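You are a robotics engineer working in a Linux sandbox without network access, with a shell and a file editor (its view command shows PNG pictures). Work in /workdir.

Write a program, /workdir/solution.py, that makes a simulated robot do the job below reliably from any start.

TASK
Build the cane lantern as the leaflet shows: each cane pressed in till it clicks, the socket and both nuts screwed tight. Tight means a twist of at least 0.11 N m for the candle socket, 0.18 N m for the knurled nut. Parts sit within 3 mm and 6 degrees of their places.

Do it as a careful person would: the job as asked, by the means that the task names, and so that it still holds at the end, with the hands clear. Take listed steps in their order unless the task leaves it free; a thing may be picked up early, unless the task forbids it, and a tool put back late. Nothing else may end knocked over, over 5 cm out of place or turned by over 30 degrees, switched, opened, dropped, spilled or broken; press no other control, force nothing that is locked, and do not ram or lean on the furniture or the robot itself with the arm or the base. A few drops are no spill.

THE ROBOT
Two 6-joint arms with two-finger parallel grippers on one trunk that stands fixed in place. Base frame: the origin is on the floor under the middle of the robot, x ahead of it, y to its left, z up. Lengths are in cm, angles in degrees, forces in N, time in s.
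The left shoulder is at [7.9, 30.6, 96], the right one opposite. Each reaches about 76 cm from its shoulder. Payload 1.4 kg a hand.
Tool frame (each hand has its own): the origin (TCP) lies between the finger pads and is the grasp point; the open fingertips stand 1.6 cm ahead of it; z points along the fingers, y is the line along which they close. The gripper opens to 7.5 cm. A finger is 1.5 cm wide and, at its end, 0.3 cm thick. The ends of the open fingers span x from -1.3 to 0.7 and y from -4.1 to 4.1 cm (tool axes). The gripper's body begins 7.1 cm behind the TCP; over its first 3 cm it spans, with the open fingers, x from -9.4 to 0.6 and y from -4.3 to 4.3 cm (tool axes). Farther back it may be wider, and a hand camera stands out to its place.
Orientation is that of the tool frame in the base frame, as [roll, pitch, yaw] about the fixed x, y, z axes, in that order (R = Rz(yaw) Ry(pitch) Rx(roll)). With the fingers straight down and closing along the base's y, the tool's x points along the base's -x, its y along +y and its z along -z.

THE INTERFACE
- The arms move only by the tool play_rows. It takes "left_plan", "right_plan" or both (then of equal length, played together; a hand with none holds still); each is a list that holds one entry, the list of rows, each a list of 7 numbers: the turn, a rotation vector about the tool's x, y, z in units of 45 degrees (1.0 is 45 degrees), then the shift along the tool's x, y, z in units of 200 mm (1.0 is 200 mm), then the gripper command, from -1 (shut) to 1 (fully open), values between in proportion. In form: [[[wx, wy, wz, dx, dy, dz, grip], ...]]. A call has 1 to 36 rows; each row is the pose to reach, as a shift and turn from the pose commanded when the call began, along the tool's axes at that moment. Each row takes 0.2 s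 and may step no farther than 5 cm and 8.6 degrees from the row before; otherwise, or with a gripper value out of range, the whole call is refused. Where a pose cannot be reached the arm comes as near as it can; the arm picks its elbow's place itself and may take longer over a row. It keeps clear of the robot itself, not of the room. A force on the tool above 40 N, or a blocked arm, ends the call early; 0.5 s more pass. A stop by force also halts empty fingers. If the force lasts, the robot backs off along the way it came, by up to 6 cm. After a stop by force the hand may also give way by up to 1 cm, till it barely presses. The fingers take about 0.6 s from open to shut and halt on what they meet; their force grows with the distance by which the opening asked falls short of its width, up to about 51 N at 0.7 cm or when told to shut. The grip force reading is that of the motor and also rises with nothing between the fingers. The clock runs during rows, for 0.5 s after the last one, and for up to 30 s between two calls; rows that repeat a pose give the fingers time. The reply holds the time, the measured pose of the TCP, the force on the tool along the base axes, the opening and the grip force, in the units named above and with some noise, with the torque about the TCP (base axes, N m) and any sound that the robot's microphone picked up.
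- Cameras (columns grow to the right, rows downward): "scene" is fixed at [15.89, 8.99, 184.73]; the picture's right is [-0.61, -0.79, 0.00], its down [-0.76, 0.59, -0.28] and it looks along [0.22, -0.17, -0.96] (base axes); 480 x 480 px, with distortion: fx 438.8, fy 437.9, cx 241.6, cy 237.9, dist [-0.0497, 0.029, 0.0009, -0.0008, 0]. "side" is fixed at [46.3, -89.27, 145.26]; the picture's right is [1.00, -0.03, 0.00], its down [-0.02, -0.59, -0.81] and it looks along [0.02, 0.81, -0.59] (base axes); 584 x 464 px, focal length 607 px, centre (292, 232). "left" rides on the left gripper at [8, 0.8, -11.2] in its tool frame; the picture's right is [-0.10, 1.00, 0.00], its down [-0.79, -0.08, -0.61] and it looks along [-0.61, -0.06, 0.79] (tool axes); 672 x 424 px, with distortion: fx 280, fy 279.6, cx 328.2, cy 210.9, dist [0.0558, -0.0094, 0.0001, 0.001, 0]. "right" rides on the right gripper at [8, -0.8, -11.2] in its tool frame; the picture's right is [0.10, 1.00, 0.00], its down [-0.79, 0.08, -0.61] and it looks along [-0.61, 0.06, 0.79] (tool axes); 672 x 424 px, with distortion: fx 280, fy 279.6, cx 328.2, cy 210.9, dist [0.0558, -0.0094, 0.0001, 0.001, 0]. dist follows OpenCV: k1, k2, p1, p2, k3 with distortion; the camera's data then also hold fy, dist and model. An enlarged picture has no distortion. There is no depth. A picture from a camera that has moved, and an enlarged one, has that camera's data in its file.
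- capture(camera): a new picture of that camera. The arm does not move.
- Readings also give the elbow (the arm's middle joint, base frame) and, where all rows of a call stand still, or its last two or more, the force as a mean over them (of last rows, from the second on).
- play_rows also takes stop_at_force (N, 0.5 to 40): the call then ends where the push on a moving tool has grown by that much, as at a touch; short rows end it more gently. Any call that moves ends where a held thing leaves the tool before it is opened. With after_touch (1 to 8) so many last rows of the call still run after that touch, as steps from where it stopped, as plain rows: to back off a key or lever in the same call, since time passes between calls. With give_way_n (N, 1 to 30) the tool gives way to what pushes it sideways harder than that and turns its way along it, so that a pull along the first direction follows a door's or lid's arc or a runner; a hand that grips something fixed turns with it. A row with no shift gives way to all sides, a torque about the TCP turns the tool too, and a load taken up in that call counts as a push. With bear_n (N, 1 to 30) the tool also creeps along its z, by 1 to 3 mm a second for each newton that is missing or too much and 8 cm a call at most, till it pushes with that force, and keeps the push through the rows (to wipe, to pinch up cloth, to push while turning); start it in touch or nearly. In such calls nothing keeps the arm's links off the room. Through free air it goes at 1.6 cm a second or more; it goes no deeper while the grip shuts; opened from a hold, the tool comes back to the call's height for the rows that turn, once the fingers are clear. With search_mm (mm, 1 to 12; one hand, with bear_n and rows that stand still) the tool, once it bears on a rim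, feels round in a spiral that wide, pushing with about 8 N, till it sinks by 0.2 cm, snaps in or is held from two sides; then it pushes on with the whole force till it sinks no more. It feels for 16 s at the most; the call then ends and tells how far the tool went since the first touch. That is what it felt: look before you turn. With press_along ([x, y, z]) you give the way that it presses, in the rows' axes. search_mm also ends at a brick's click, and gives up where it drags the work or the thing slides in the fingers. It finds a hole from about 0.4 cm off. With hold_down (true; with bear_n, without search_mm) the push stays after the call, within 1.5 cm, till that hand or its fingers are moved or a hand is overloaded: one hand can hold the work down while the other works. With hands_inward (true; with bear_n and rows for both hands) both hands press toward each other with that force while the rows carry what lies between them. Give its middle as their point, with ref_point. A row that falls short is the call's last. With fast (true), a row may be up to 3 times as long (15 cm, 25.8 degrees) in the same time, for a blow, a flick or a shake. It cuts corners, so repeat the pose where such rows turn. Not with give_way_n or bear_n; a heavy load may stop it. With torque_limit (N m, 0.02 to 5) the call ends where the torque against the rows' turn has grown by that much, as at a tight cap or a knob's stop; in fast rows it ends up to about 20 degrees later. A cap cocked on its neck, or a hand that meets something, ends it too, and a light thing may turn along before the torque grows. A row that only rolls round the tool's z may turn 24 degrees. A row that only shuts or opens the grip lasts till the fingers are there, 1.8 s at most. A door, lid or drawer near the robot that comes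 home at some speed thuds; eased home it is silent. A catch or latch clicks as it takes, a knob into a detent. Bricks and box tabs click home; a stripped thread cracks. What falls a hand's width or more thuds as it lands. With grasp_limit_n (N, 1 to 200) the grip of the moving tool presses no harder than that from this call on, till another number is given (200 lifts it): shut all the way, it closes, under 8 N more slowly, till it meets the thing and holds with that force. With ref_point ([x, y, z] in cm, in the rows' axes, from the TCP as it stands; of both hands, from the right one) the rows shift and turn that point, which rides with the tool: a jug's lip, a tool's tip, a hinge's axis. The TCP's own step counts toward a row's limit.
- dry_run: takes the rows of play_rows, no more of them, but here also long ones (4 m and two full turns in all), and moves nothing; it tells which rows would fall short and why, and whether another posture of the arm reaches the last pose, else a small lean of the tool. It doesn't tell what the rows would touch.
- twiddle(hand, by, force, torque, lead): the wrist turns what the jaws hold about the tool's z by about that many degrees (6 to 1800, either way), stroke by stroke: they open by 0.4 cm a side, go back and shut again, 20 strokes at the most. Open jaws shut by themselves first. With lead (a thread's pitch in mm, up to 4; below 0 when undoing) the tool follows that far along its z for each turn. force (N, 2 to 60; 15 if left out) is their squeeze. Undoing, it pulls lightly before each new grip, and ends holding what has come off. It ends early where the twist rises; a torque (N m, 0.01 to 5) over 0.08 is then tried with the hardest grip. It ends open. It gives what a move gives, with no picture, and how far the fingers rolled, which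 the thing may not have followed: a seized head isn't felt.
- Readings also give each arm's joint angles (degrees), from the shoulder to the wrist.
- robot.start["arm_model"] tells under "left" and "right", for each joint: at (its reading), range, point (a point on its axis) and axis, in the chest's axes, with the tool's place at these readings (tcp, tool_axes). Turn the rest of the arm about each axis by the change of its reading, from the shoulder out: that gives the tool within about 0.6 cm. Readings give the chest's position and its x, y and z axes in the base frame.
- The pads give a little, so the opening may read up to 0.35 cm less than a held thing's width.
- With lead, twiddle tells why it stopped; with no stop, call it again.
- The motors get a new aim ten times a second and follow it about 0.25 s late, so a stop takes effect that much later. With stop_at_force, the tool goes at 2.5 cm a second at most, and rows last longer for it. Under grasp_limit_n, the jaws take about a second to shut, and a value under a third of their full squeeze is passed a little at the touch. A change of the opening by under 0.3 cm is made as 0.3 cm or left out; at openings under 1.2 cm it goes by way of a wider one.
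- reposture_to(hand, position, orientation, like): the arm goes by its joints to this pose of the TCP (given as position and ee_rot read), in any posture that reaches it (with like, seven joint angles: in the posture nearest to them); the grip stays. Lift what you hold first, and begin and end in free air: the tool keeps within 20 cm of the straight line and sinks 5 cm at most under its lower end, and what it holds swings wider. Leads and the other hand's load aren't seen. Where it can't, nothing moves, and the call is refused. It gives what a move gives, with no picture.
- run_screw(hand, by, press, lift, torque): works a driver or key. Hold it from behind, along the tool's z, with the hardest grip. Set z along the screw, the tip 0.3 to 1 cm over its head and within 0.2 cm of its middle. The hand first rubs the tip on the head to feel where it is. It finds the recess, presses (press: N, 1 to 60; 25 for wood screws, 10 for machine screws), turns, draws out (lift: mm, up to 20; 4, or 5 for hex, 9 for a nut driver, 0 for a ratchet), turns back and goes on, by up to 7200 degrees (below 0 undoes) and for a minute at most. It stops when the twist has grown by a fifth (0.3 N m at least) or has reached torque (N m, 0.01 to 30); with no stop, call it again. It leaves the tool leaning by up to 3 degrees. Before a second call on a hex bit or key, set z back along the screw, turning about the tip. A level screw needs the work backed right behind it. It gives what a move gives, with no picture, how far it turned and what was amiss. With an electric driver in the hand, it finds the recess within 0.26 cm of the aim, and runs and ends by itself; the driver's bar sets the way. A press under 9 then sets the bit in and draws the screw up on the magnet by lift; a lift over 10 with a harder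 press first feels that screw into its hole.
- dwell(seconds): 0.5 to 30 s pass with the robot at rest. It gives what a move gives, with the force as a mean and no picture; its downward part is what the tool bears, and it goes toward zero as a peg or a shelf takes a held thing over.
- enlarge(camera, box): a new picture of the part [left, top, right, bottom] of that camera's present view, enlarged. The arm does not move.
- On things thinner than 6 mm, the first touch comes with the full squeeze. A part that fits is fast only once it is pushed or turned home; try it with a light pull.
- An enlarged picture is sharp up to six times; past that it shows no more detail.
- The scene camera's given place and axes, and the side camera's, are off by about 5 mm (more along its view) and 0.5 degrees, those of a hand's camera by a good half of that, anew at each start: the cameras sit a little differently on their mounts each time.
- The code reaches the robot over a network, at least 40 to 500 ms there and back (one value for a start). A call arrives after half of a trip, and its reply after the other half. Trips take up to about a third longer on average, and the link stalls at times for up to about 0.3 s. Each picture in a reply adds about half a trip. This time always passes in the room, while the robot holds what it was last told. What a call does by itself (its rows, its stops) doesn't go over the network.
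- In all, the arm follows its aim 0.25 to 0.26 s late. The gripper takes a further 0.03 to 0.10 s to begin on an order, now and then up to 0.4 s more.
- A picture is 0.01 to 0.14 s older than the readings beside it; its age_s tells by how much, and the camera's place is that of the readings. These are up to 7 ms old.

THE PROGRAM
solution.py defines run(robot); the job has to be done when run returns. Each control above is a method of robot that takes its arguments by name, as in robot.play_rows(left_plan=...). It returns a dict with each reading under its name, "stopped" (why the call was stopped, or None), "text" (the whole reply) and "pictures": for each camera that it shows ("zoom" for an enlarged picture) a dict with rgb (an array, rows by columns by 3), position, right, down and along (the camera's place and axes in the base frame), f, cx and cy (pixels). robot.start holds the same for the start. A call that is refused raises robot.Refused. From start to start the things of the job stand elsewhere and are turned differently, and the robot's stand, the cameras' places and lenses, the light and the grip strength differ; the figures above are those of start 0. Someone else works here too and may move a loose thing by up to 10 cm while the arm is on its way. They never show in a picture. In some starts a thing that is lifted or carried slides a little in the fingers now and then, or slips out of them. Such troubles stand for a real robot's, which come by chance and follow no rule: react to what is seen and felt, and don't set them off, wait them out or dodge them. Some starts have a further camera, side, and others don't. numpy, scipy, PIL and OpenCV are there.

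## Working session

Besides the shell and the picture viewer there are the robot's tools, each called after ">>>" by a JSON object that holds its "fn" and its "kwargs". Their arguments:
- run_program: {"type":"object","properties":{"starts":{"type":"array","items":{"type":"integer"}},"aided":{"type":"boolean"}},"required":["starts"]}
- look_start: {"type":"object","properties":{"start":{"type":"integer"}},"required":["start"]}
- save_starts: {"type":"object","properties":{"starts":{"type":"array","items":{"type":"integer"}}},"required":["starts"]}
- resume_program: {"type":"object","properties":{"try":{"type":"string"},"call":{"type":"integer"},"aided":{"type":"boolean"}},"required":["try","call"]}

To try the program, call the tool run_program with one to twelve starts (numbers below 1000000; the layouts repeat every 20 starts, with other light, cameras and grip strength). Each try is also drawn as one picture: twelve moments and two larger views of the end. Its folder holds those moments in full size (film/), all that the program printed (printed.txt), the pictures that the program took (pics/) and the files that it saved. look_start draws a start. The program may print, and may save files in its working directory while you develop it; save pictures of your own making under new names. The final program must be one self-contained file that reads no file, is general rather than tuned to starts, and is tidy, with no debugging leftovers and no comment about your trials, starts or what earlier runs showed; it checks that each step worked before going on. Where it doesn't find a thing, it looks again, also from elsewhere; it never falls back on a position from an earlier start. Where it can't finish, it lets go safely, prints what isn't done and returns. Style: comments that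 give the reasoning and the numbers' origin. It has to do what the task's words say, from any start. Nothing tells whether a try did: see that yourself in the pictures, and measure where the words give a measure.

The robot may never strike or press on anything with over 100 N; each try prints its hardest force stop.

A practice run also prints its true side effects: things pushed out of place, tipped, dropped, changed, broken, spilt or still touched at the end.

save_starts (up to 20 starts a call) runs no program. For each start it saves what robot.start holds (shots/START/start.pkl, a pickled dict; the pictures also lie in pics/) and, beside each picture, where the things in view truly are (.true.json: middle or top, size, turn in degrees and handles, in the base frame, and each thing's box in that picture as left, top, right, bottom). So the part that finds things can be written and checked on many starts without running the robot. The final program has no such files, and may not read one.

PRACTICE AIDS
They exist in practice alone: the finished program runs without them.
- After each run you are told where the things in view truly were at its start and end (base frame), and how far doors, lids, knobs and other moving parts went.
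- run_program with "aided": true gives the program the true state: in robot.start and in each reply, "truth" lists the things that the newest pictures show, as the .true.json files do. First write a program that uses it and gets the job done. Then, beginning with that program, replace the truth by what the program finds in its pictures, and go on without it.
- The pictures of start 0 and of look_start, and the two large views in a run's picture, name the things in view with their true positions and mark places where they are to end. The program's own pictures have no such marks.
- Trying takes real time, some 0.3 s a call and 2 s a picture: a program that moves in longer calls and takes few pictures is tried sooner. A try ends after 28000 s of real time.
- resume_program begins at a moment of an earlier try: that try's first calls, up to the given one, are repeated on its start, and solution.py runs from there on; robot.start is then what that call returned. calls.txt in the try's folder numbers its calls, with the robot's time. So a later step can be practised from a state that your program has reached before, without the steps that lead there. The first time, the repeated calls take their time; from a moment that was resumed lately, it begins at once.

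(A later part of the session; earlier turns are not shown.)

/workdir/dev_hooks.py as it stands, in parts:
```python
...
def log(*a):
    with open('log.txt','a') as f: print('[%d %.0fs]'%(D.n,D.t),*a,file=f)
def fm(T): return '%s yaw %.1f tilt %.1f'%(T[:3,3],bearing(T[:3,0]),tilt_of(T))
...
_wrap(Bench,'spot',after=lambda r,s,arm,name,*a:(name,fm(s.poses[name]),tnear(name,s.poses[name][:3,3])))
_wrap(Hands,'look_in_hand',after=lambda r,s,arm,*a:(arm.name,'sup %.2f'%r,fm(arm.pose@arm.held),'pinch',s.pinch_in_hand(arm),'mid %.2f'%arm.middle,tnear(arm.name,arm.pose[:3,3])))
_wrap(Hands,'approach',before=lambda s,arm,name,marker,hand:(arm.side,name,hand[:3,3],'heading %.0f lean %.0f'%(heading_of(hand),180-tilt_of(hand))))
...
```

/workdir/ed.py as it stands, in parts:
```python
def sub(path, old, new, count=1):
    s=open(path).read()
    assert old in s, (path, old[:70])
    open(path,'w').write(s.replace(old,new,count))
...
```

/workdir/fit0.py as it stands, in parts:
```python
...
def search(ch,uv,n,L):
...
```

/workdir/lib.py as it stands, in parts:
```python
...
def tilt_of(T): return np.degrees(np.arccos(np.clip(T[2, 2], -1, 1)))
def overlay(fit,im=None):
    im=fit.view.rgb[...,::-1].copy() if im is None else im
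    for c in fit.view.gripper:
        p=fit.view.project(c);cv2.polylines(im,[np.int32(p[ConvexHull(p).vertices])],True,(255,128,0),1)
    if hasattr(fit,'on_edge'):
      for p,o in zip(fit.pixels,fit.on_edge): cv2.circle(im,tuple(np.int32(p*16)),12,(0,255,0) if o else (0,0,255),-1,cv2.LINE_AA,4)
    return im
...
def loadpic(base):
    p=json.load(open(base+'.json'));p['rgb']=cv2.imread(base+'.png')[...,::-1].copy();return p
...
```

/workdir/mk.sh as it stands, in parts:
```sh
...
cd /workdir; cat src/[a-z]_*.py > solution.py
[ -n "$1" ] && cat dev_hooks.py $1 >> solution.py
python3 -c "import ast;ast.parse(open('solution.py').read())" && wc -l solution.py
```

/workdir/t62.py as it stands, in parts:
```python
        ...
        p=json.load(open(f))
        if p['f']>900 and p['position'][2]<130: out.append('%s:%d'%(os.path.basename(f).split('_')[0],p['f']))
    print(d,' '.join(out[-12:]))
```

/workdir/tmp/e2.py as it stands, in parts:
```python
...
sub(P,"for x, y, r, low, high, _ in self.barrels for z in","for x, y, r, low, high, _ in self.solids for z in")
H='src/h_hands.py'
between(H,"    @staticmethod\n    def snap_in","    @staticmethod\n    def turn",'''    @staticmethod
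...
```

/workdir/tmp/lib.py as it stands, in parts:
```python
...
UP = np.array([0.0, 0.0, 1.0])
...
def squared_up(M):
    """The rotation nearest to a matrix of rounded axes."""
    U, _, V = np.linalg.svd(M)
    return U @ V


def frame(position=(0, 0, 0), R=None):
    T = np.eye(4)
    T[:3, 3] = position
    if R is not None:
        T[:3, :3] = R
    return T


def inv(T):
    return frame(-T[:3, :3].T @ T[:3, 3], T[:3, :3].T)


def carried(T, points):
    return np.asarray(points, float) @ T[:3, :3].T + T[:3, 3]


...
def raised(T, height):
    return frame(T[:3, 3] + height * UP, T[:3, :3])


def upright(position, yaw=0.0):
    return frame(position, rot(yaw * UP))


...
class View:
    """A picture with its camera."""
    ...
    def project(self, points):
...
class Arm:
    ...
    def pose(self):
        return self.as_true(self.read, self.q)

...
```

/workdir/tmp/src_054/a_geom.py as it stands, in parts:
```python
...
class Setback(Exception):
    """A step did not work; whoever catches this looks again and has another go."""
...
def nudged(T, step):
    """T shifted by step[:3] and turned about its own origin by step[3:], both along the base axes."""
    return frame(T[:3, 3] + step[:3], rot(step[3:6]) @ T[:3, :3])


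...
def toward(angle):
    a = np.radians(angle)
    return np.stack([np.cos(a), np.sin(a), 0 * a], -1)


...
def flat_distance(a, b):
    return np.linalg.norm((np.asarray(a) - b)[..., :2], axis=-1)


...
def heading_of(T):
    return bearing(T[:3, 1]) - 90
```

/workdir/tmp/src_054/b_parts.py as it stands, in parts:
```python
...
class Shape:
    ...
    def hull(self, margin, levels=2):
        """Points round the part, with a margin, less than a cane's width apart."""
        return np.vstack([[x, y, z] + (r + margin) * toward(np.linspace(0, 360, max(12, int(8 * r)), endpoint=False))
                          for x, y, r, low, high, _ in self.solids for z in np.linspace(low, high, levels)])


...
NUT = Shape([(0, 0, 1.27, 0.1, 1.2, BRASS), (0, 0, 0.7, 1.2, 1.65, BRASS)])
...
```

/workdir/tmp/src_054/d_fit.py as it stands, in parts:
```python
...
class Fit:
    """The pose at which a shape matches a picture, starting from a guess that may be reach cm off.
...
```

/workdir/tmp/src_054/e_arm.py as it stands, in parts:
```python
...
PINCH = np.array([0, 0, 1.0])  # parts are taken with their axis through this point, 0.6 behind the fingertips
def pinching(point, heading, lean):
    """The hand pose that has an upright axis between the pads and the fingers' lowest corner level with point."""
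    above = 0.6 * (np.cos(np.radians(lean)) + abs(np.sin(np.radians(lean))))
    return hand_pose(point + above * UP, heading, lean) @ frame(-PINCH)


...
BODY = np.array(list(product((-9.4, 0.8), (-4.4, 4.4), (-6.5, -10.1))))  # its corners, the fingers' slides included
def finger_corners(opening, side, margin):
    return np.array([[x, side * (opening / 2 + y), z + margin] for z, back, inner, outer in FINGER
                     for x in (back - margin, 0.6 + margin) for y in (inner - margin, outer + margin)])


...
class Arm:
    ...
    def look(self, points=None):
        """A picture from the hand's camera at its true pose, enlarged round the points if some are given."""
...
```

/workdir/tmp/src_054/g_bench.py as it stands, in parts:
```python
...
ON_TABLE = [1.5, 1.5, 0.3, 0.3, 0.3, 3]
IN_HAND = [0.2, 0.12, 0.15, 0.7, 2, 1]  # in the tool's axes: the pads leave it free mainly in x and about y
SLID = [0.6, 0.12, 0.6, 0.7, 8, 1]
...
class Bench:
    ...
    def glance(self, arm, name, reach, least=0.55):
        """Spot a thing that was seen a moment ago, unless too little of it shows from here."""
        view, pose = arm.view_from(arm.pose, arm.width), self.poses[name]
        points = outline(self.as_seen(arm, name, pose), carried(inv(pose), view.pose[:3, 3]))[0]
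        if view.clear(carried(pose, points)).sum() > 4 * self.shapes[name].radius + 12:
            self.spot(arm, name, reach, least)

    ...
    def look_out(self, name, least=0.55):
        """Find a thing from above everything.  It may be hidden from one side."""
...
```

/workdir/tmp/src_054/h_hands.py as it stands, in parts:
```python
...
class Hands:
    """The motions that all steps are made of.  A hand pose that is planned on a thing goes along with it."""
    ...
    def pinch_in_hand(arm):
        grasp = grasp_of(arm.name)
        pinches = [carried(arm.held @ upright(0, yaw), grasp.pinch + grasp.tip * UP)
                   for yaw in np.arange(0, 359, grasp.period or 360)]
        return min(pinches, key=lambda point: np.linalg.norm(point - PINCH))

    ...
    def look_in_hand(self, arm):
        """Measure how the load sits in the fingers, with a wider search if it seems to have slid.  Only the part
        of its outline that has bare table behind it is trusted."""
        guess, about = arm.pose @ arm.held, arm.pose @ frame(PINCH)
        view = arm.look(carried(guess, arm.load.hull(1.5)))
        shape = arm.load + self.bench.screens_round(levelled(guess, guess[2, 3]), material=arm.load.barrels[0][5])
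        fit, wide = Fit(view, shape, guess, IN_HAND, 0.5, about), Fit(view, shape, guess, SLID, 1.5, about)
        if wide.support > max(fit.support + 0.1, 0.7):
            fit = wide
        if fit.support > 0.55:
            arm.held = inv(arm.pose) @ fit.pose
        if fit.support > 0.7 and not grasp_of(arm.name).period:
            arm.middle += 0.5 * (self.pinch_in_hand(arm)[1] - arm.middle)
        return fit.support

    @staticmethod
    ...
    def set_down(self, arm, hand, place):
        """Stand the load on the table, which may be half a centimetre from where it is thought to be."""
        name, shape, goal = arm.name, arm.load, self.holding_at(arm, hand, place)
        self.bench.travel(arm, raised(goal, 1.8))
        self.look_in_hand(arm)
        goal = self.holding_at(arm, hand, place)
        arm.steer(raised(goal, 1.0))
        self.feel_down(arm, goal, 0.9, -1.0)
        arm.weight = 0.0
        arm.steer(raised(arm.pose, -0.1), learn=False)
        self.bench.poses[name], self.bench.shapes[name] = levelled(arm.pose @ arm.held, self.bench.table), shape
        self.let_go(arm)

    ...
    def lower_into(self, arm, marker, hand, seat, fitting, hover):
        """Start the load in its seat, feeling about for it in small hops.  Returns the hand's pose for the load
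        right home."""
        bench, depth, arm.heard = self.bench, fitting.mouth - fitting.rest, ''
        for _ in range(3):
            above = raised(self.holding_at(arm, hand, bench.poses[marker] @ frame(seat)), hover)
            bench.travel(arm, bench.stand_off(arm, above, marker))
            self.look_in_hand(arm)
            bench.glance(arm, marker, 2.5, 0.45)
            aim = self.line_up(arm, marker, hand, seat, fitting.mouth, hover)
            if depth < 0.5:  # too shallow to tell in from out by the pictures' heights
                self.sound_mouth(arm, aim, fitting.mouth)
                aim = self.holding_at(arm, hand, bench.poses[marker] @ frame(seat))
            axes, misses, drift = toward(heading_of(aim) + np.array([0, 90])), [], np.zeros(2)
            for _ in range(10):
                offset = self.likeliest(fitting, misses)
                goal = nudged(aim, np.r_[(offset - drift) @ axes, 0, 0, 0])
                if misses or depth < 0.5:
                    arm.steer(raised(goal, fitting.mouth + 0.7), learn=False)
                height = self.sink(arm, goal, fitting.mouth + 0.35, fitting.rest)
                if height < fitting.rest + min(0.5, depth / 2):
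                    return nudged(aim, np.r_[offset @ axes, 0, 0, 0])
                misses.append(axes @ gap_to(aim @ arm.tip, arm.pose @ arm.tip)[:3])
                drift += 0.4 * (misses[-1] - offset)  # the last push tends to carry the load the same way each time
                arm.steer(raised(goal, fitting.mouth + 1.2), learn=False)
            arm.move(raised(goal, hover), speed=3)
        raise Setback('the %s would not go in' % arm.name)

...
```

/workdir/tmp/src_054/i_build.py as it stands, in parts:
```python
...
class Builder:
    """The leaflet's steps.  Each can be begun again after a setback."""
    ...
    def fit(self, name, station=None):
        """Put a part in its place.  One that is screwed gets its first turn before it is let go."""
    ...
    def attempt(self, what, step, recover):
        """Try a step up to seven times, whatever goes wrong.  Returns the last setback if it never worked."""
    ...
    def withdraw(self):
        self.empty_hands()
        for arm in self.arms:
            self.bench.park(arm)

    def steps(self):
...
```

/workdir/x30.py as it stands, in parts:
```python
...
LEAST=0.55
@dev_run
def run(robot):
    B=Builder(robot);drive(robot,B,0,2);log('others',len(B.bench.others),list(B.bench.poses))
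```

View /workdir/tmp/m155.png

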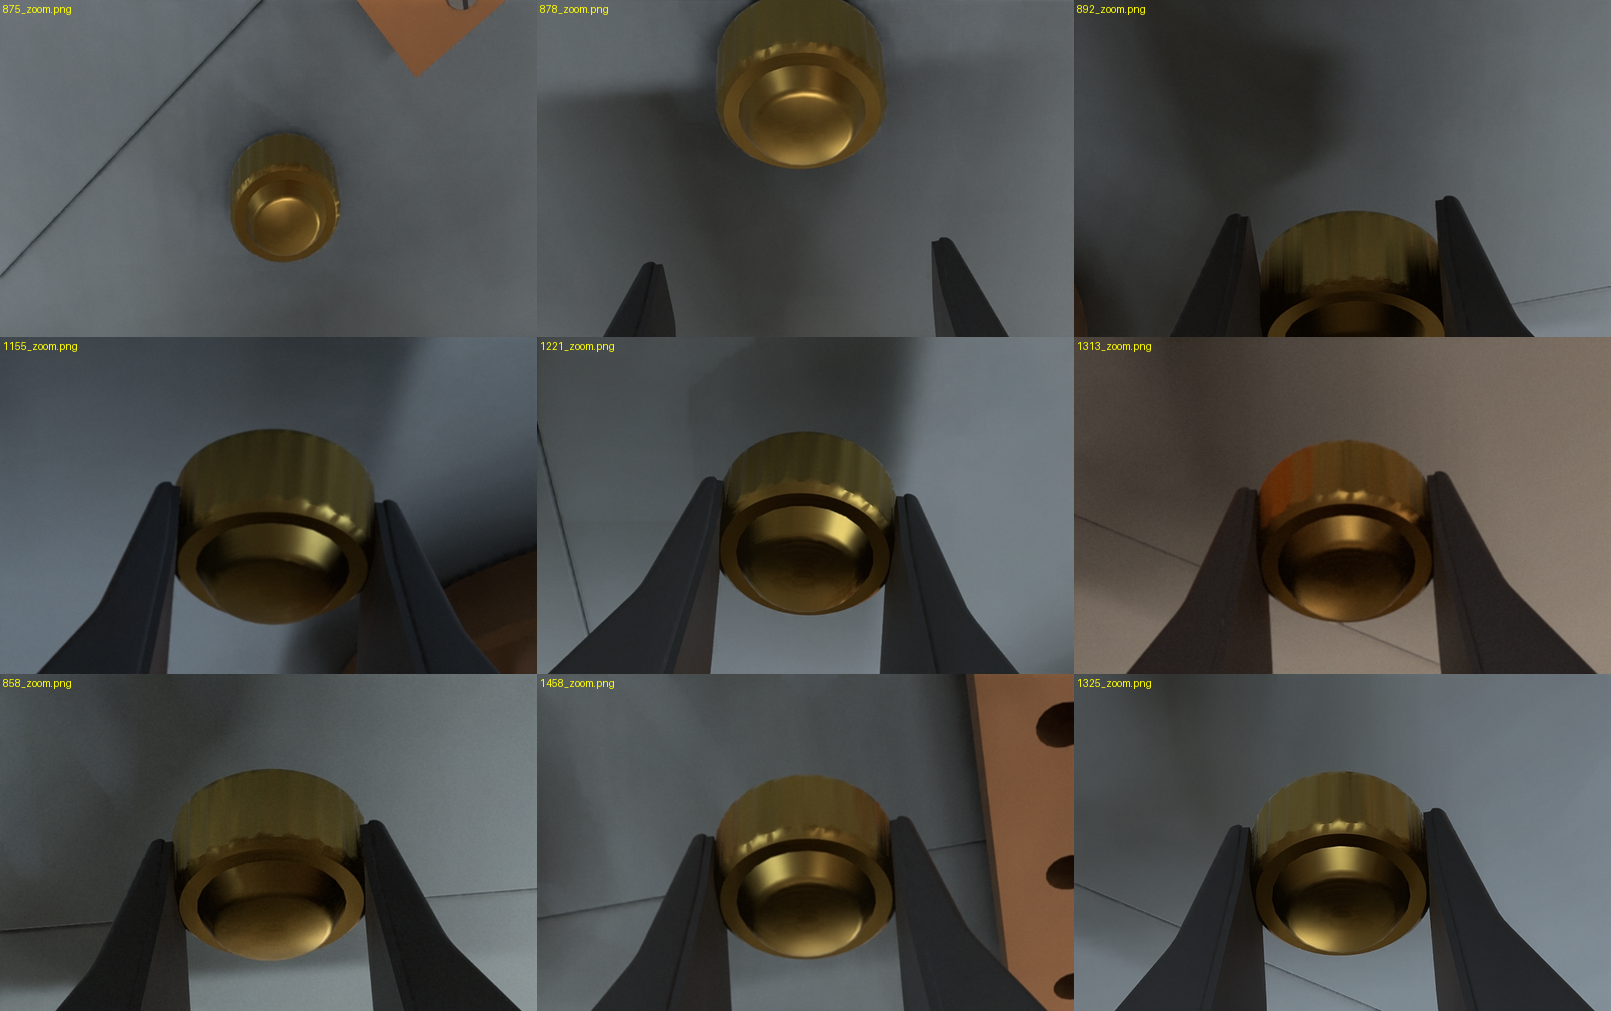

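```bash
cd /workdir && cat > t63.py <<'E'
from lib import *
d='runs/054_start155/pics/'
ims=[]
for n,reach in ((875,2.5),(878,1.5)):
    v=View(loadpic(d+'%d_zoom'%n));eye=v.pose[:3,3]
    c=(v.size/2-v.centre)/v.f;ray=v.pose[:3,:3]@np.r_[c,1];p=eye+ray*(74.8-eye[2])/ray[2]
    g=upright([p[0],p[1],74]);print(n,'eye',eye,'guess',p,'dist %.1f'%np.linalg.norm(p-eye),'f',v.f,v.centre)
    for w in (reach,0.6,0.3,2.5):
        f=Fit(v,NUT,g,ON_TABLE,w);print('  ',w,'sup %.2f'%f.support,f.count,f.step)
        if w in(reach,): ims.append(overlay(f))
cv2.imwrite('tmp/o.png',np.hstack(ims))
E
python3 t63.py; python3 - <<'E'
import glob,re,collections,numpy as np
S=collections.defaultdict(list);K=collections.defaultdict(list);A=collections.defaultdict(list);So=collections.defaultdict(list)
for f in sorted(glob.glob('/workdir/runs/04[048]_*/log.txt')):
    L=open(f).read().split('\n');name=None;miss=None
    for i,l in enumerate(L):
        m=re.search(r'look_in_hand (\S+)(?: \d+)? sup (\S+) .*pinch \[(.*?)\]',l)
        if m: S[m[1]].append((float(m[2]),np.array(m[3].split(),float),f[14:27],l[:12]))
        m=re.search(r'sink (\S+)(?: \d+)? (\S+)$',l)
        if m: K[m[1]].append(float(m[2]))
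        m=re.search(r'sounded (\S+)(?: \d+)? \[(.*?)\]',l)
        if m: So[m[1]].append(np.linalg.norm(np.array(m[2].split(),float)))
        m=re.search(r'approach> \S+ (\S+)',l)
        if m: name=m[1]
        m=re.search(r'steer z \S+ miss \[(.*?)\]',l)
        if m: miss=np.array(m[1].split(),float)[:3]
        if name and re.search(r'grip \(0',l): A[name].append(miss);name=None
np.set_printoptions(precision=2,suppress=True,linewidth=200)
for k,v in S.items():
    s=np.sort([a[0] for a in v]);off=np.sort([np.linalg.norm(a[1]-[0,0,1]) for a in v]);print('inhand',k,len(v),'lowest',s[:10],'largest off',off[-6:])
for k,v in K.items(): print('sink',k,len(v),np.sort(v)[:10])
for k,v in So.items(): print('sounded',k,len(v),np.sort(v)[-8:])
for k,v in A.items(): v=np.array(v);print('approach',k,len(v),'z',np.sort(v[:,2])[-6:],'xy',np.sort(np.hypot(v[:,0],v[:,1]))[-4:])
E
```

```text
875 eye [51.43 36.27 95.22] guess [63.53 26.18 74.8 ] dist 25.8 f [1153.1 1153.1] [318.8 846.7]
   2.5 sup 0.94 48 [ 0.39  0.07  0.98 -0.02 -0.05  0.  ]
   0.6 sup 0.94 48 [ 0.39  0.07  0.98 -0.02 -0.05 -0.  ]
   0.3 sup 0.50 48 [ 0.84 -0.32  0.12  0.01  0.01  0.  ]
   2.5 sup 0.94 48 [ 0.39  0.07  0.98 -0.02 -0.05  0.  ]
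878 eye [50.59 28.77 85.67] guess [62.71 26.89 74.8 ] dist 16.4 f [1253. 1253.] [339.1 462.1]
   1.5 sup 0.91 34 [-1.08  0.11 -0.61 -0.03  0.   -0.  ]
   0.6 sup 0.34 41 [-0.86  0.08  0.06  0.    0.   -0.  ]
   0.3 sup 0.37 41 [-0.85  0.08  0.06  0.    0.   -0.  ]
   2.5 sup 0.91 34 [-1.08  0.11 -0.61 -0.03  0.    0.  ]
inhand foot 34 lowest [0.16 0.37 0.85 0.86 0.91 0.92 0.93 0.93 0.93 0.93] largest off [0.71 0.72 0.73 0.74 0.84 0.85]
inhand socket 41 lowest [0.92 0.92 0.93 0.94 0.94 0.94 0.95 0.95 0.95 0.96] largest off [0.67 0.67 0.69 0.69 0.71 0.73]
inhand candle 44 lowest [0.76 0.79 0.79 0.81 0.82 0.86 0.9  0.92 0.93 0.95] largest off [0.65 0.66 0.72 0.79 0.84 0.85]
inhand glass 50 lowest [0.45 0.58 0.59 0.63 0.63 0.64 0.64 0.66 0.69 0.71] largest off [0.7  0.83 0.87 0.94 1.07 1.08]
inhand cane 398 lowest [0.   0.   0.   0.91 0.91 0.93 0.96 0.96 0.97 0.97] largest off [0.92 0.93 0.94 0.97 0.97 0.98]
inhand ring 39 lowest [0.92 0.92 0.96 0.96 0.96 0.96 0.96 0.97 0.97 0.98] largest off [0.69 0.69 0.7  0.73 0.81 0.84]
inhand nut 104 lowest [0.78 0.78 0.79 0.8  0.8  0.82 0.84 0.84 0.87 0.88] largest off [0.95 1.01 1.02 1.15 1.21 1.37]
inhand fallen-cane 5 lowest [0.   0.53 0.82 0.86 0.95] largest off [0.42 0.44 0.44 0.55 0.92]
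sink socket 72 [0.09 0.2  0.28 0.28 0.28 0.28 0.29 0.29 0.29 0.29]
sink candle 42 [0.03 0.05 0.05 0.06 0.06 0.07 0.07 0.07 0.08 0.08]
sink glass 36 [-0.18 -0.14 -0.12 -0.1  -0.09 -0.09 -0.09 -0.08 -0.08 -0.08]
sink cane 427 [-0.19 -0.11 -0.1  -0.09 -0.07 -0.06 -0.05 -0.04 -0.04 -0.04]
sink ring 57 [-0.09 -0.09 -0.08 -0.07 -0.06 -0.04 -0.04 -0.03 -0.02 -0.02]
sink nut 165 [0.42 0.56 0.71 0.71 0.72 0.73 0.73 0.73 0.73 0.73]
sounded socket 36 [0.09 0.09 0.09 0.17 0.34 0.36 0.53 0.6 ]
sounded glass 33 [0.1  0.1  0.11 0.12 0.12 0.12 0.12 0.25]
sounded nut 64 [0.09 0.09 0.1  0.12 0.13 0.16 0.18 0.39]
approach foot 35 z [0.07 0.08 0.09 0.14 0.15 0.17] xy [0.14 0.14 0.15 0.16]
approach socket 77 z [0.07 0.07 0.08 0.11 0.17 0.24] xy [0.17 0.18 0.19 0.27]
approach candle 44 z [0.12 0.13 0.15 0.16 0.19 0.23] xy [0.16 0.17 0.19 0.2 ]
approach glass 50 z [0.08 0.1  0.11 0.13 0.17 0.18] xy [0.14 0.16 0.18 0.18]
approach cane 395 z [0.16 0.17 0.18 0.18 0.18 0.23] xy [0.18 0.18 0.19 0.19]
approach ring 36 z [0.04 0.08 0.08 0.11 0.11 0.13] xy [0.15 0.17 0.18 0.19]
approach nut 169 z [0.17 0.18 0.18 0.18 0.19 0.21] xy [0.18 0.18 0.19 0.19]
approach fallen-cane 10 z [0.04 0.04 0.04 0.04 0.05 0.05] xy [0.04 0.04 0.05 0.08]
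```

View /workdir/tmp/o.png

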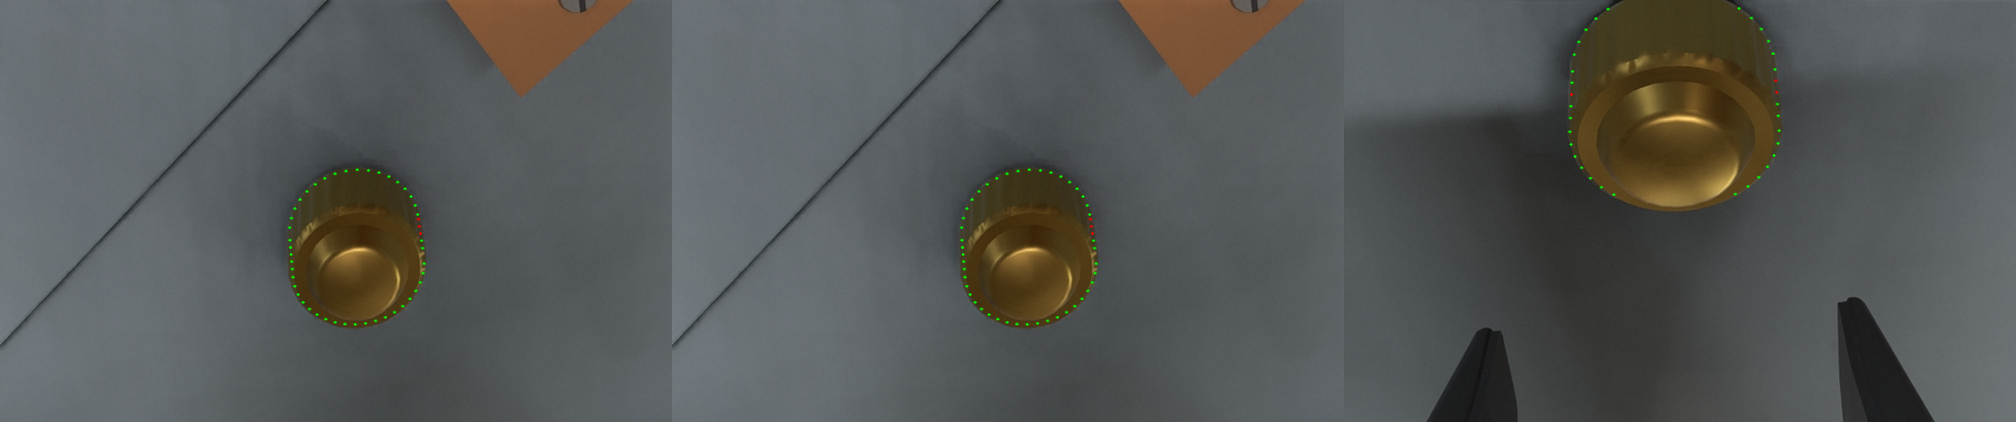

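```bash
cd /workdir && cat > t64.py <<'E'
from lib import *
d='runs/054_start155/pics/'
def setup(n,outward=1):
    p=loadpic(d+'%d_zoom'%n);v=View(p)
    axes=np.array([[-0.098*outward,0.995,0],[-0.787,-0.078*outward,-0.612],[-0.609,-0.060*outward,0.791]])
    tool=v.pose@inv(frame([8,0.8*outward,-11.2],squared_up(axes.T)))
    v.gripper=[carried(tool,c) for c in (BODY,*(finger_corners(2.55,s,0.2) for s in(-1,1)))]
    return v,tool
v,tool=setup(892);print('lean',180-tilt_of(tool),tool[:3,3])
lean=180-tilt_of(tool)
nominal=inv(pinching(0.45*UP,0,lean))
def boxc(held):
    px=v.project(carried(tool@held,NUT.hull(1.5)));return px.min(0),px.max(0)
best=min(np.arange(-3,3,0.05),key=lambda z:abs(sum(boxc(raised(tool@nominal,z).__rmatmul__(inv(tool))))[1]/2-212))
held=inv(tool)@raised(tool@nominal,best);print('guess is',best,'above nominal; box',boxc(held))
ims=[]
for n in (892,893,896,899):
    v,tool=setup(n);guess,about=tool@held,tool@frame(PINCH)
    for nm,sp,r in (('narrow',IN_HAND,0.5),('slid',SLID,1.5),('slid',SLID,2.5),('far',[1.2,.12,1.2,.7,8,1],2.5)):
        f=Fit(v,NUT,guess,sp,r,about);h=inv(tool)@f.pose
        print(n,nm,r,'sup %.2f'%f.support,f.count,f.step,'pinch',carried(h,0.45*UP))
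        if (n,r,nm) in((892,1.5,'slid'),(893,2.5,'slid'),(896,2.5,'slid')): ims.append(overlay(f))
print('nominal pinch',carried(nominal,0.45*UP))
cv2.imwrite('tmp/o.png',np.hstack(ims))
E
python3 t64.py; grep -n -B3 -A6 "look_in_hand cane [0-9]* sup 0.00" runs/04[048]_*/log.txt | cut -c1-200 | head -60; grep -n -A12 "sink nut . 0.[45]\|sink socket 0.09" runs/04[048]_*/log.txt | cut -c1-190
```

```text
lean 22.42090279508224 [35.86  7.01 79.53]
guess is -0.45000000000000906 above nominal; box (array([88.31,  2.51]), array([620.52, 422.51]))
892 narrow 0.5 sup 0.12 25 [-0.14 -0.06 -0.06  0.08 -0.01 -0.06] pinch [ 0.33 -0.05  2.08]
892 slid 1.5 sup 0.00 11 [-1.26 -0.11 -0.8   0.04 -4.49 -0.03] pinch [-0.88 -0.09  1.37]
892 slid 2.5 sup 1.00 12 [-1.28 -0.12 -0.74  0.07 -6.18 -0.05] pinch [-0.94 -0.11  1.44]
892 far 2.5 sup 0.00 11 [-1.17 -0.01 -0.83  0.01 -0.45 -0.01] pinch [-0.71  0.01  1.32]
893 narrow 0.5 sup 0.15 20 [-0.38  0.04 -0.16 -0.05 -0.71  0.04] pinch [0.08 0.06 1.99]
893 slid 1.5 sup 1.00 22 [-1.83 -0.19  0.12  0.03 -4.38 -0.02] pinch [-1.44 -0.17  2.3 ]
893 slid 2.5 sup 1.00 22 [-1.83 -0.19  0.14  0.03 -4.44 -0.02] pinch [-1.45 -0.17  2.31]
893 far 2.5 sup 1.00 22 [-1.84 -0.19  0.15  0.06 -4.84 -0.04] pinch [-1.47 -0.17  2.32]
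896 narrow 0.5 sup 0.12 25 [ 0.    0.01 -0.03 -0.04 -0.28  0.03] pinch [0.47 0.04 2.12]
896 slid 1.5 sup 1.00 30 [-2.02 -0.22  0.36  0.02 -3.48 -0.01] pinch [-1.62 -0.2   2.53]
896 slid 2.5 sup 1.00 30 [-2.02 -0.22  0.37  0.01 -3.45  0.  ] pinch [-1.62 -0.2   2.53]
896 far 2.5 sup 1.00 30 [-2.06 -0.22  0.44  0.   -4.32  0.  ] pinch [-1.68 -0.2   2.61]
899 narrow 0.5 sup 0.17 23 [-0.14 -0.03 -0.07  0.03 -0.52 -0.02] pinch [ 0.32 -0.01  2.08]
899 slid 1.5 sup 1.00 30 [-2.05 -0.22  0.42  0.01 -3.57 -0.01] pinch [-1.66 -0.2   2.59]
899 slid 2.5 sup 1.00 31 [-2.07 -0.22  0.45  0.01 -3.74 -0.01] pinch [-1.68 -0.2   2.61]
899 far 2.5 sup 1.00 29 [-2.11 -0.22  0.52  0.01 -4.75 -0.01] pinch [-1.74 -0.2   2.69]
nominal pinch [0.3  0.   1.72]
runs/048_start123/log.txt-775-[713 1175s]    carry cane 2 top 6.0 to [ 47.4  -21.88]
runs/048_start123/log.txt-776-[716 1182s]    fit f0716_143.jpg r0.5 sup 0.00 n 10 step [0. 0. 0. 0. 0. 0.]
runs/048_start123/log.txt-777-[716 1182s]    fit f0716_144.jpg r0.5 sup 0.00 n 10 step [0. 0. 0. 0. 0. 0.]
runs/048_start123/log.txt:778:[716 1182s]   look_in_hand cane 2 sup 0.00 [ 47.28 -20.73  75.93] yaw -78.7 tilt 0.7 pinch [0.5  0.04 1.21] mid 0.04 TRUE [38.7, 1.3] z[74.6, 82.8] yaw 29.0 tilt 0
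runs/048_start123/log.txt-779-[717 1184s]   steer z 74.95 miss [ 0.19 -0.04 -0.02 -0.35 -0.71  0.41]
runs/048_start123/log.txt-780-[718 1185s]   steer z 74.53 miss [ 0.02 -0.04 -0.05 -0.14 -0.3   0.27]
runs/048_start123/log.txt-781-[719 1186s]   steer z 74.21 miss [ 0.05 -0.05 -0.02 -0.17 -0.24  0.23]
runs/048_start123/log.txt-782-[720 1187s]   steer z 73.90 miss [ 0.   -0.01 -0.02 -0.17 -0.24  0.23]
runs/048_start123/log.txt-783-[721 1188s]   steer z 73.58 miss [ 0.03 -0.01 -0.02 -0.15 -0.3   0.16]
runs/048_start123/log.txt-784-[722 1189s]   steer z 73.26 miss [ 0.04 -0.01  0.25 -0.16 -0.31  0.06]
--
runs/048_start123/log.txt-911-[850 1413s]    carry cane 2 top 6.8 to [ 41.24 -30.84]
runs/048_start123/log.txt-912-[853 1420s]    fit f0853_165.jpg r0.5 sup 0.00 n 8 step [0. 0. 0. 0. 0. 0.]
runs/048_start123/log.txt-913-[853 1420s]    fit f0853_166.jpg r0.5 sup 0.00 n 8 step [0. 0. 0. 0. 0. 0.]
runs/048_start123/log.txt:914:[853 1420s]   look_in_hand cane 2 sup 0.00 [ 41.24 -29.87  75.93] yaw -82.7 tilt 0.4 pinch [0.42 0.04 1.08] mid 0.04 TRUE [36.0, 0.8] z[74.6, 82.8] yaw -7.0 tilt 0
runs/048_start123/log.txt-915-[854 1422s]   steer z 74.95 miss [-0.   -0.08 -0.07 -0.25  0.03  0.17]
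runs/048_start123/log.txt-916-[855 1423s]   steer z 74.53 miss [ 0.03 -0.06  0.01 -0.24 -0.03  0.19]
runs/048_start123/log.txt-917-[856 1424s]   steer z 74.21 miss [-0.08 -0.02 -0.09 -0.19  0.25  0.18]
runs/048_start123/log.txt-918-[857 1425s]   steer z 73.90 miss [ 0.04 -0.08  0.09 -0.33 -0.12  0.12]
runs/048_start123/log.txt-919-[858 1426s]   steer z 73.58 miss [ 0.05 -0.01  0.39 -0.14 -0.09  0.12]
runs/048_start123/log.txt-920-[859 1427s]   steer z 73.87 miss [-0.01  0.02  0.12 -0.01  0.07 -0.03]
--
runs/048_start123/log.txt-1048-[985 1650s]    carry cane 2 top 7.1 to [ 48.14 -24.75]
runs/048_start123/log.txt-1049-[988 1659s]    fit f0988_189.jpg r0.5 sup 0.00 n 7 step [0. 0. 0. 0. 0. 0.]
runs/048_start123/log.txt-1050-[988 1659s]    fit f0988_190.jpg r0.5 sup 0.00 n 7 step [0. 0. 0. 0. 0. 0.]
runs/048_start123/log.txt:1051:[988 1659s]   look_in_hand cane 2 sup 0.00 [ 48.37 -25.78  76.02] yaw 97.6 tilt 0.2 pinch [0.37 0.04 1.04] mid 0.05 TRUE [38.7, 1.2] z[74.6, 82.8] yaw 29.0 tilt 0
runs/048_start123/log.txt-1052-[989 1661s]   steer z 74.95 miss [ 0.22 -0.03  0.07 -0.   -0.22 -0.24]
runs/048_start123/log.txt-1053-[990 1662s]   steer z 74.53 miss [ 0.16  0.01 -0.01 -0.01 -0.14 -0.11]
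runs/048_start123/log.txt-1054-[991 1663s]   steer z 74.21 miss [ 0.17 -0.    0.02 -0.01 -0.14 -0.21]
runs/048_start123/log.txt-1055-[992 1664s]   steer z 73.90 miss [ 0.12 -0.01  0.02 -0.02 -0.07 -0.17]
runs/048_start123/log.txt-1056-[993 1665s]   steer z 73.58 miss [ 0.11 -0.03  0.   -0.01 -0.14 -0.11]
runs/048_start123/log.txt-1057-[994 1666s]   steer z 73.26 miss [ 0.11 -0.04  0.31 -0.01 -0.13 -0.11]
runs/044_start100/log.txt:1285:[1129 1882s]   sink nut 2 0.42
runs/044_start100/log.txt-1286-[1129 1882s]   lower_into height 0.42
runs/044_start100/log.txt-1287-[1130 1886s]   turn z 84.53 0-68 7 lag 0.8 off [ 0.1   0.24 -0.02] M 0.09
runs/044_start100/log.txt-1288-[1131 1889s]   turn z 84.46 68-135 7 lag 1.0 off [ 0.37  0.26 -0.09] M 0.04
runs/044_start100/log.txt-1289-[1132 1890s]   steer z 83.36 miss [ 0.11  0.07  0.03  0.1  -0.27 -0.09]
runs/044_start100/log.txt-1290-[1133 1892s]   grip (4.0,) width 3.98
runs/044_start100/log.txt-1291-[1135 1894s]   after nut 2  TRUE [38.7, 4.5] z[74.0, 84.0] yaw 101.0 tilt 0
runs/044_start100/log.txt-1292-[1135 1894s] CHECKPOINT 21 call 1135
runs/044_start100/log.txt-1293-[1135 1894s] === STEP 22 tightening nut 2
runs/044_start100/log.txt-1294-[1135 1894s] approach> left nut 2 [38.67 10.18 85.89] heading 17 lean 0
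runs/044_start100/log.txt-1295-[1137 1901s]    fit f1137_236.jpg r7.8 sup 0.97 n 314 step [ 0.05  0.01  0.08  0.23 -0.05  0.29]
runs/044_start100/log.txt-1296-[1137 1901s]   spot foot [39.65  4.11 74.02] yaw 99.5 tilt 0.2 TRUE [38.7, 4.5] z[74.0, 84.0] yaw 101.0 tilt 0
runs/044_start100/log.txt-1297-[1139 1904s]   steer z 86.98 miss [-0.29 -0.24  0.21 -0.11 -0.23 -0.16]
--
runs/044_start116/log.txt:1037:[904 1691s]   sink nut 1 0.56
runs/044_start116/log.txt-1038-[904 1691s]   lower_into height 0.56
runs/044_start116/log.txt-1039-[905 1695s]   turn z 84.65 0-68 7 lag 0.7 off [ 0.04 -0.05 -0.07] M 0.07
runs/044_start116/log.txt-1040-[906 1698s]   turn z 84.60 68-112 7 lag 0.5 off [ 0.03 -0.12 -0.12] M 0.04
runs/044_start116/log.txt-1041-[907 1700s]   steer z 83.45 miss [-0.04  0.02  0.05  0.17  0.13  0.01]
runs/044_start116/log.txt-1042-[908 1701s]   grip (4.0,) width 3.98
runs/044_start116/log.txt-1043-[910 1703s]   after nut 1  TRUE [44.7, -9.8] z[74.0, 84.0] yaw -135.0 tilt 0
runs/044_start116/log.txt-1044-[910 1703s] CHECKPOINT 19 call 910
runs/044_start116/log.txt-1045-[910 1703s] === STEP 20 tightening nut 1
runs/044_start116/log.txt-1046-[910 1703s] approach> right nut 1 [ 41.47 -14.12  85.87] heading -270 lean 0
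runs/044_start116/log.txt-1047-[912 1711s]    fit f0912_195.jpg r7.8 sup 0.97 n 327 step [ 0.02  0.06  0.12  0.04  0.07 -0.05]
runs/044_start116/log.txt-1048-[912 1711s]   spot foot [45.82 -9.67 74.03] yaw 45.0 tilt 0.1 TRUE [44.7, -9.8] z[74.0, 84.0] yaw -135.0 tilt 0
runs/044_start116/log.txt-1049-[914 1715s]   steer z 87.00 miss [ 0.14 -0.24  0.1   0.01 -0.15 -0.22]
--
runs/048_start129/log.txt:134:[130 245s]   sink socket 0.09
runs/048_start129/log.txt-135-[130 245s]   lower_into height 0.09
runs/048_start129/log.txt-136-[131 249s]   turn z 78.09 0-68 7 lag 0.8 off [-0.    0.03 -0.12] M 0.05
runs/048_start129/log.txt-137-[132 252s]   turn z 78.08 68-135 7 lag 0.5 off [-0.09  0.12 -0.13] M 0.02
runs/048_start129/log.txt-138-[133 254s]   steer z 75.94 miss [ 0.14 -0.    0.12  0.02 -0.29  0.1 ]
runs/048_start129/log.txt-139-[134 255s]   grip (4.2,) width 4.19
runs/048_start129/log.txt-140-[136 257s]   after socket TRUE [39.6, -8.6] z[76.1, 79.1] yaw -110.0 tilt 0 TRUE [39.6, -8.6] z[74.0, 84.0] yaw -134.0 tilt 0
runs/048_start129/log.txt-141-[136 257s] CHECKPOINT 02 call 136
runs/048_start129/log.txt-142-[136 257s] === STEP 3 tightening the socket
runs/048_start129/log.txt-143-[136 257s] approach> left socket [38.87 -9.18 79.51] heading 15 lean 20
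runs/048_start129/log.txt-144-[140 274s]    fit f0140_73.jpg r7.8 sup 0.97 n 331 step [ 0.02 -0.19  0.18  0.1   0.1   0.01]
runs/048_start129/log.txt-145-[140 274s]   spot foot [39.36 -9.21 74.37] yaw 45.3 tilt 0.1 TRUE [39.6, -8.6] z[74.0, 84.0] yaw -134.0 tilt 0
runs/048_start129/log.txt-146-[142 277s]   steer z 80.76 miss [ 0.03 -0.11  0.26 -0.3  -0.02 -0.01]
```

View /workdir/tmp/o.png

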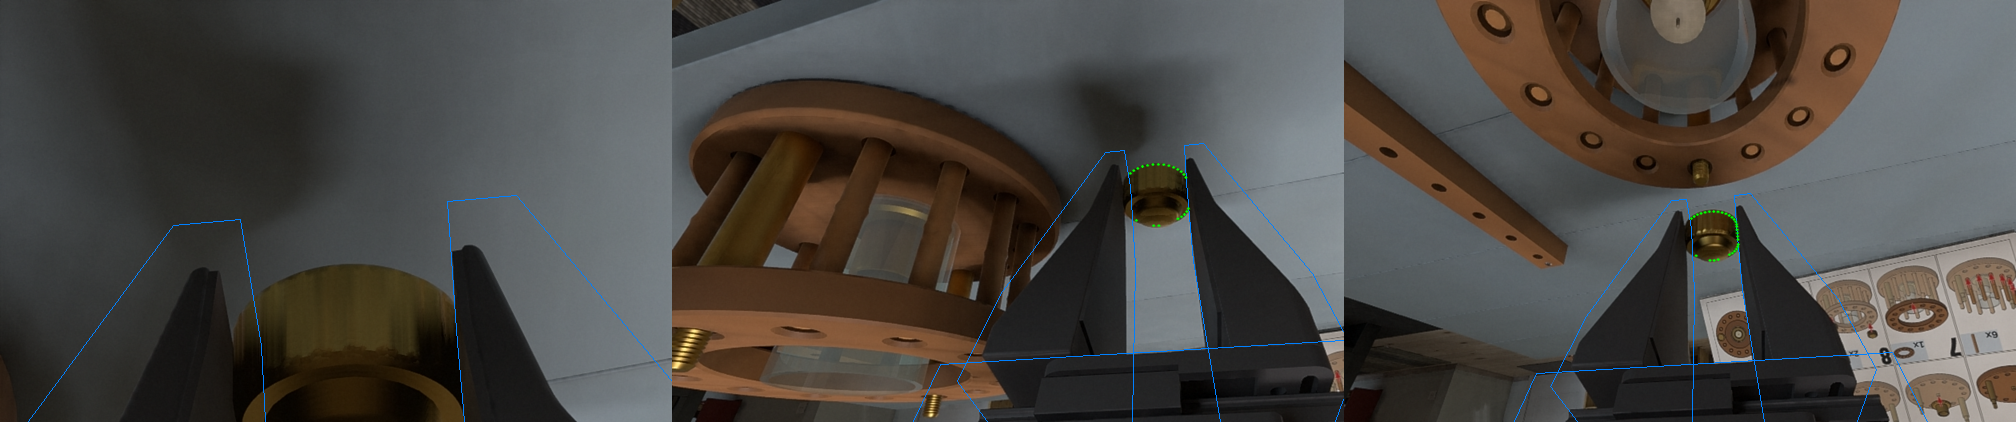

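```bash
cd /workdir && python3 - <<'E'
import glob,re,numpy as np
np.set_printoptions(precision=2,suppress=True,linewidth=200)
out={'nut':[],'socket':[]}
for f in sorted(glob.glob('/workdir/runs/04[048]_*/log.txt')):
    lean=None
    for l in open(f):
        m=re.search(r'lower_into> .* lean (\S+)',l)
        if m: lean=np.radians(float(m[1]))
        if 'approach>' in l: lean=None
        m=re.search(r'look_in_hand (nut|socket).* pinch \[(.*?)\]',l)
        if m and lean is not None:
            p=np.array(m[2].split(),float)-[0,0,1];out[m[1]].append(np.hypot(p[0]*np.cos(lean)-p[2]*np.sin(lean),p[1]))
for k,v in out.items(): print(k,len(v),np.median(v),np.sort(v)[-8:])
E
python3 - <<'E'
from ed import *
sub('src/h_hands.py','''        if wide.support > max(fit.support + 0.1, 0.7):
''','''        if fit.support < 0.55:  # it may lie partly outside so close a picture
            farther = Fit(arm.look(carried(guess, arm.load.hull(3.0))), shape, guess, SLID, 2.5, about)
            wide = max(wide, farther, key=lambda each: each.support * each.count)
        if wide.support > max(fit.support + 0.1, 0.7):
''')
sub('src/h_hands.py','''            arm.middle += 0.5 * (self.pinch_in_hand(arm)[1] - arm.middle)
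        return fit.support
''','''            arm.middle += 0.5 * (self.pinch_in_hand(arm)[1] - arm.middle)
''')
sub('src/h_hands.py','''            self.look_in_hand(arm)
            bench.glance(arm, marker, 2.5, 0.45)
''','''            self.look_in_hand(arm)
            # A part is screwed about the middle of the pads, which reach 0.8 to either side of it.
            if fitting.twist and flat_distance(carried(arm.pose, PINCH), (arm.pose @ arm.held)[:3, 3]) > 0.8:
                raise Setback('the %s is held off centre' % arm.name)
            bench.glance(arm, marker, 2.5, 0.45)
''')
sub('src/h_hands.py','''                if height < fitting.rest + min(0.5, depth / 2):
''','''                if fitting.twist and height < fitting.rest - 0.5:  # nothing bears it, so it would fall if let go
                    raise Setback('the %s has gone down beside its thread' % arm.name)
                if height < fitting.rest + min(0.5, depth / 2):
''')
sub('dev_hooks.py',"(arm.name,'sup %.2f'%r,fm(arm.pose@arm.held)","(arm.name,fm(arm.pose@arm.held)")
import json
keys={s:[round(x,1) for x in json.load(open('runs/054_start%d/pics/000_scene.json'%s))['position']] for s in (155,153,159,163,152,157)}
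modes={155:('none','nut 2'),153:('pick','nut 1'),159:('blind','nut 1'),163:('pick','socket'),152:('blind','socket'),157:('pick','nut 2')}
open('x32.py','w').write('MODES=%r\n'%[(keys[s],modes[s]) for s in keys]+'''
@dev_run
def run(robot):
    here=np.array(robot.start['pictures']['scene']['position']);mode,name=min(MODES,key=lambda m:np.linalg.norm(here-m[0]))[1]
    B=Builder(robot);drive_steps=B.steps()
    for what,step in drive_steps[:2]: B.attempt(what,step,B.recover)
    if mode=='none': name=min(('nut 1','nut 2'),key=lambda n:flat_distance(B.bench.poses[n][:3,3],np.array([63.,26,0])))
    print('TEST',mode,name);log('TEST',mode,name);armed=[True]
    ap,li,fe=Hands.approach,Hands.look_in_hand,Hands.lower_into
    if mode=='pick':
        def approach(s,arm,n,marker,hand):
            if n==name and armed[0]:
                armed[0]=False;off=-1.25*toward(heading_of(hand));ap(s,arm,n,marker,nudged(hand,np.r_[off,0,0,0]))
                s.bench.poses[n]=nudged(s.bench.poses[n],np.r_[off-0.4*UP,0,0,0])
            else: ap(s,arm,n,marker,hand)
        Hands.approach=approach
    if mode=='blind':
        sm=Hands.sound_mouth
        def sound(s,arm,*a):
            sm(s,arm,*a)
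            if armed[0]: armed[0]=False;arm.held=inv(arm.pose)@raised(arm.pose@arm.held,-1.3)
        Hands.sound_mouth=sound
    print(B.attempt(name,partial(B.fit,name) if name=='socket' else partial(B.fit_nut,name),B.recover))
    B.bench.look_out('foot');B.withdraw()
''')
E
bash mk.sh x32.py
```

```text
nut 70 0.07062197420866569 [0.16 0.17 0.17 0.18 0.21 0.22 0.23 0.23]
socket 36 0.06067121417927213 [0.09 0.09 0.09 0.11 0.12 0.13 0.15 0.18]
2358 solution.py
```

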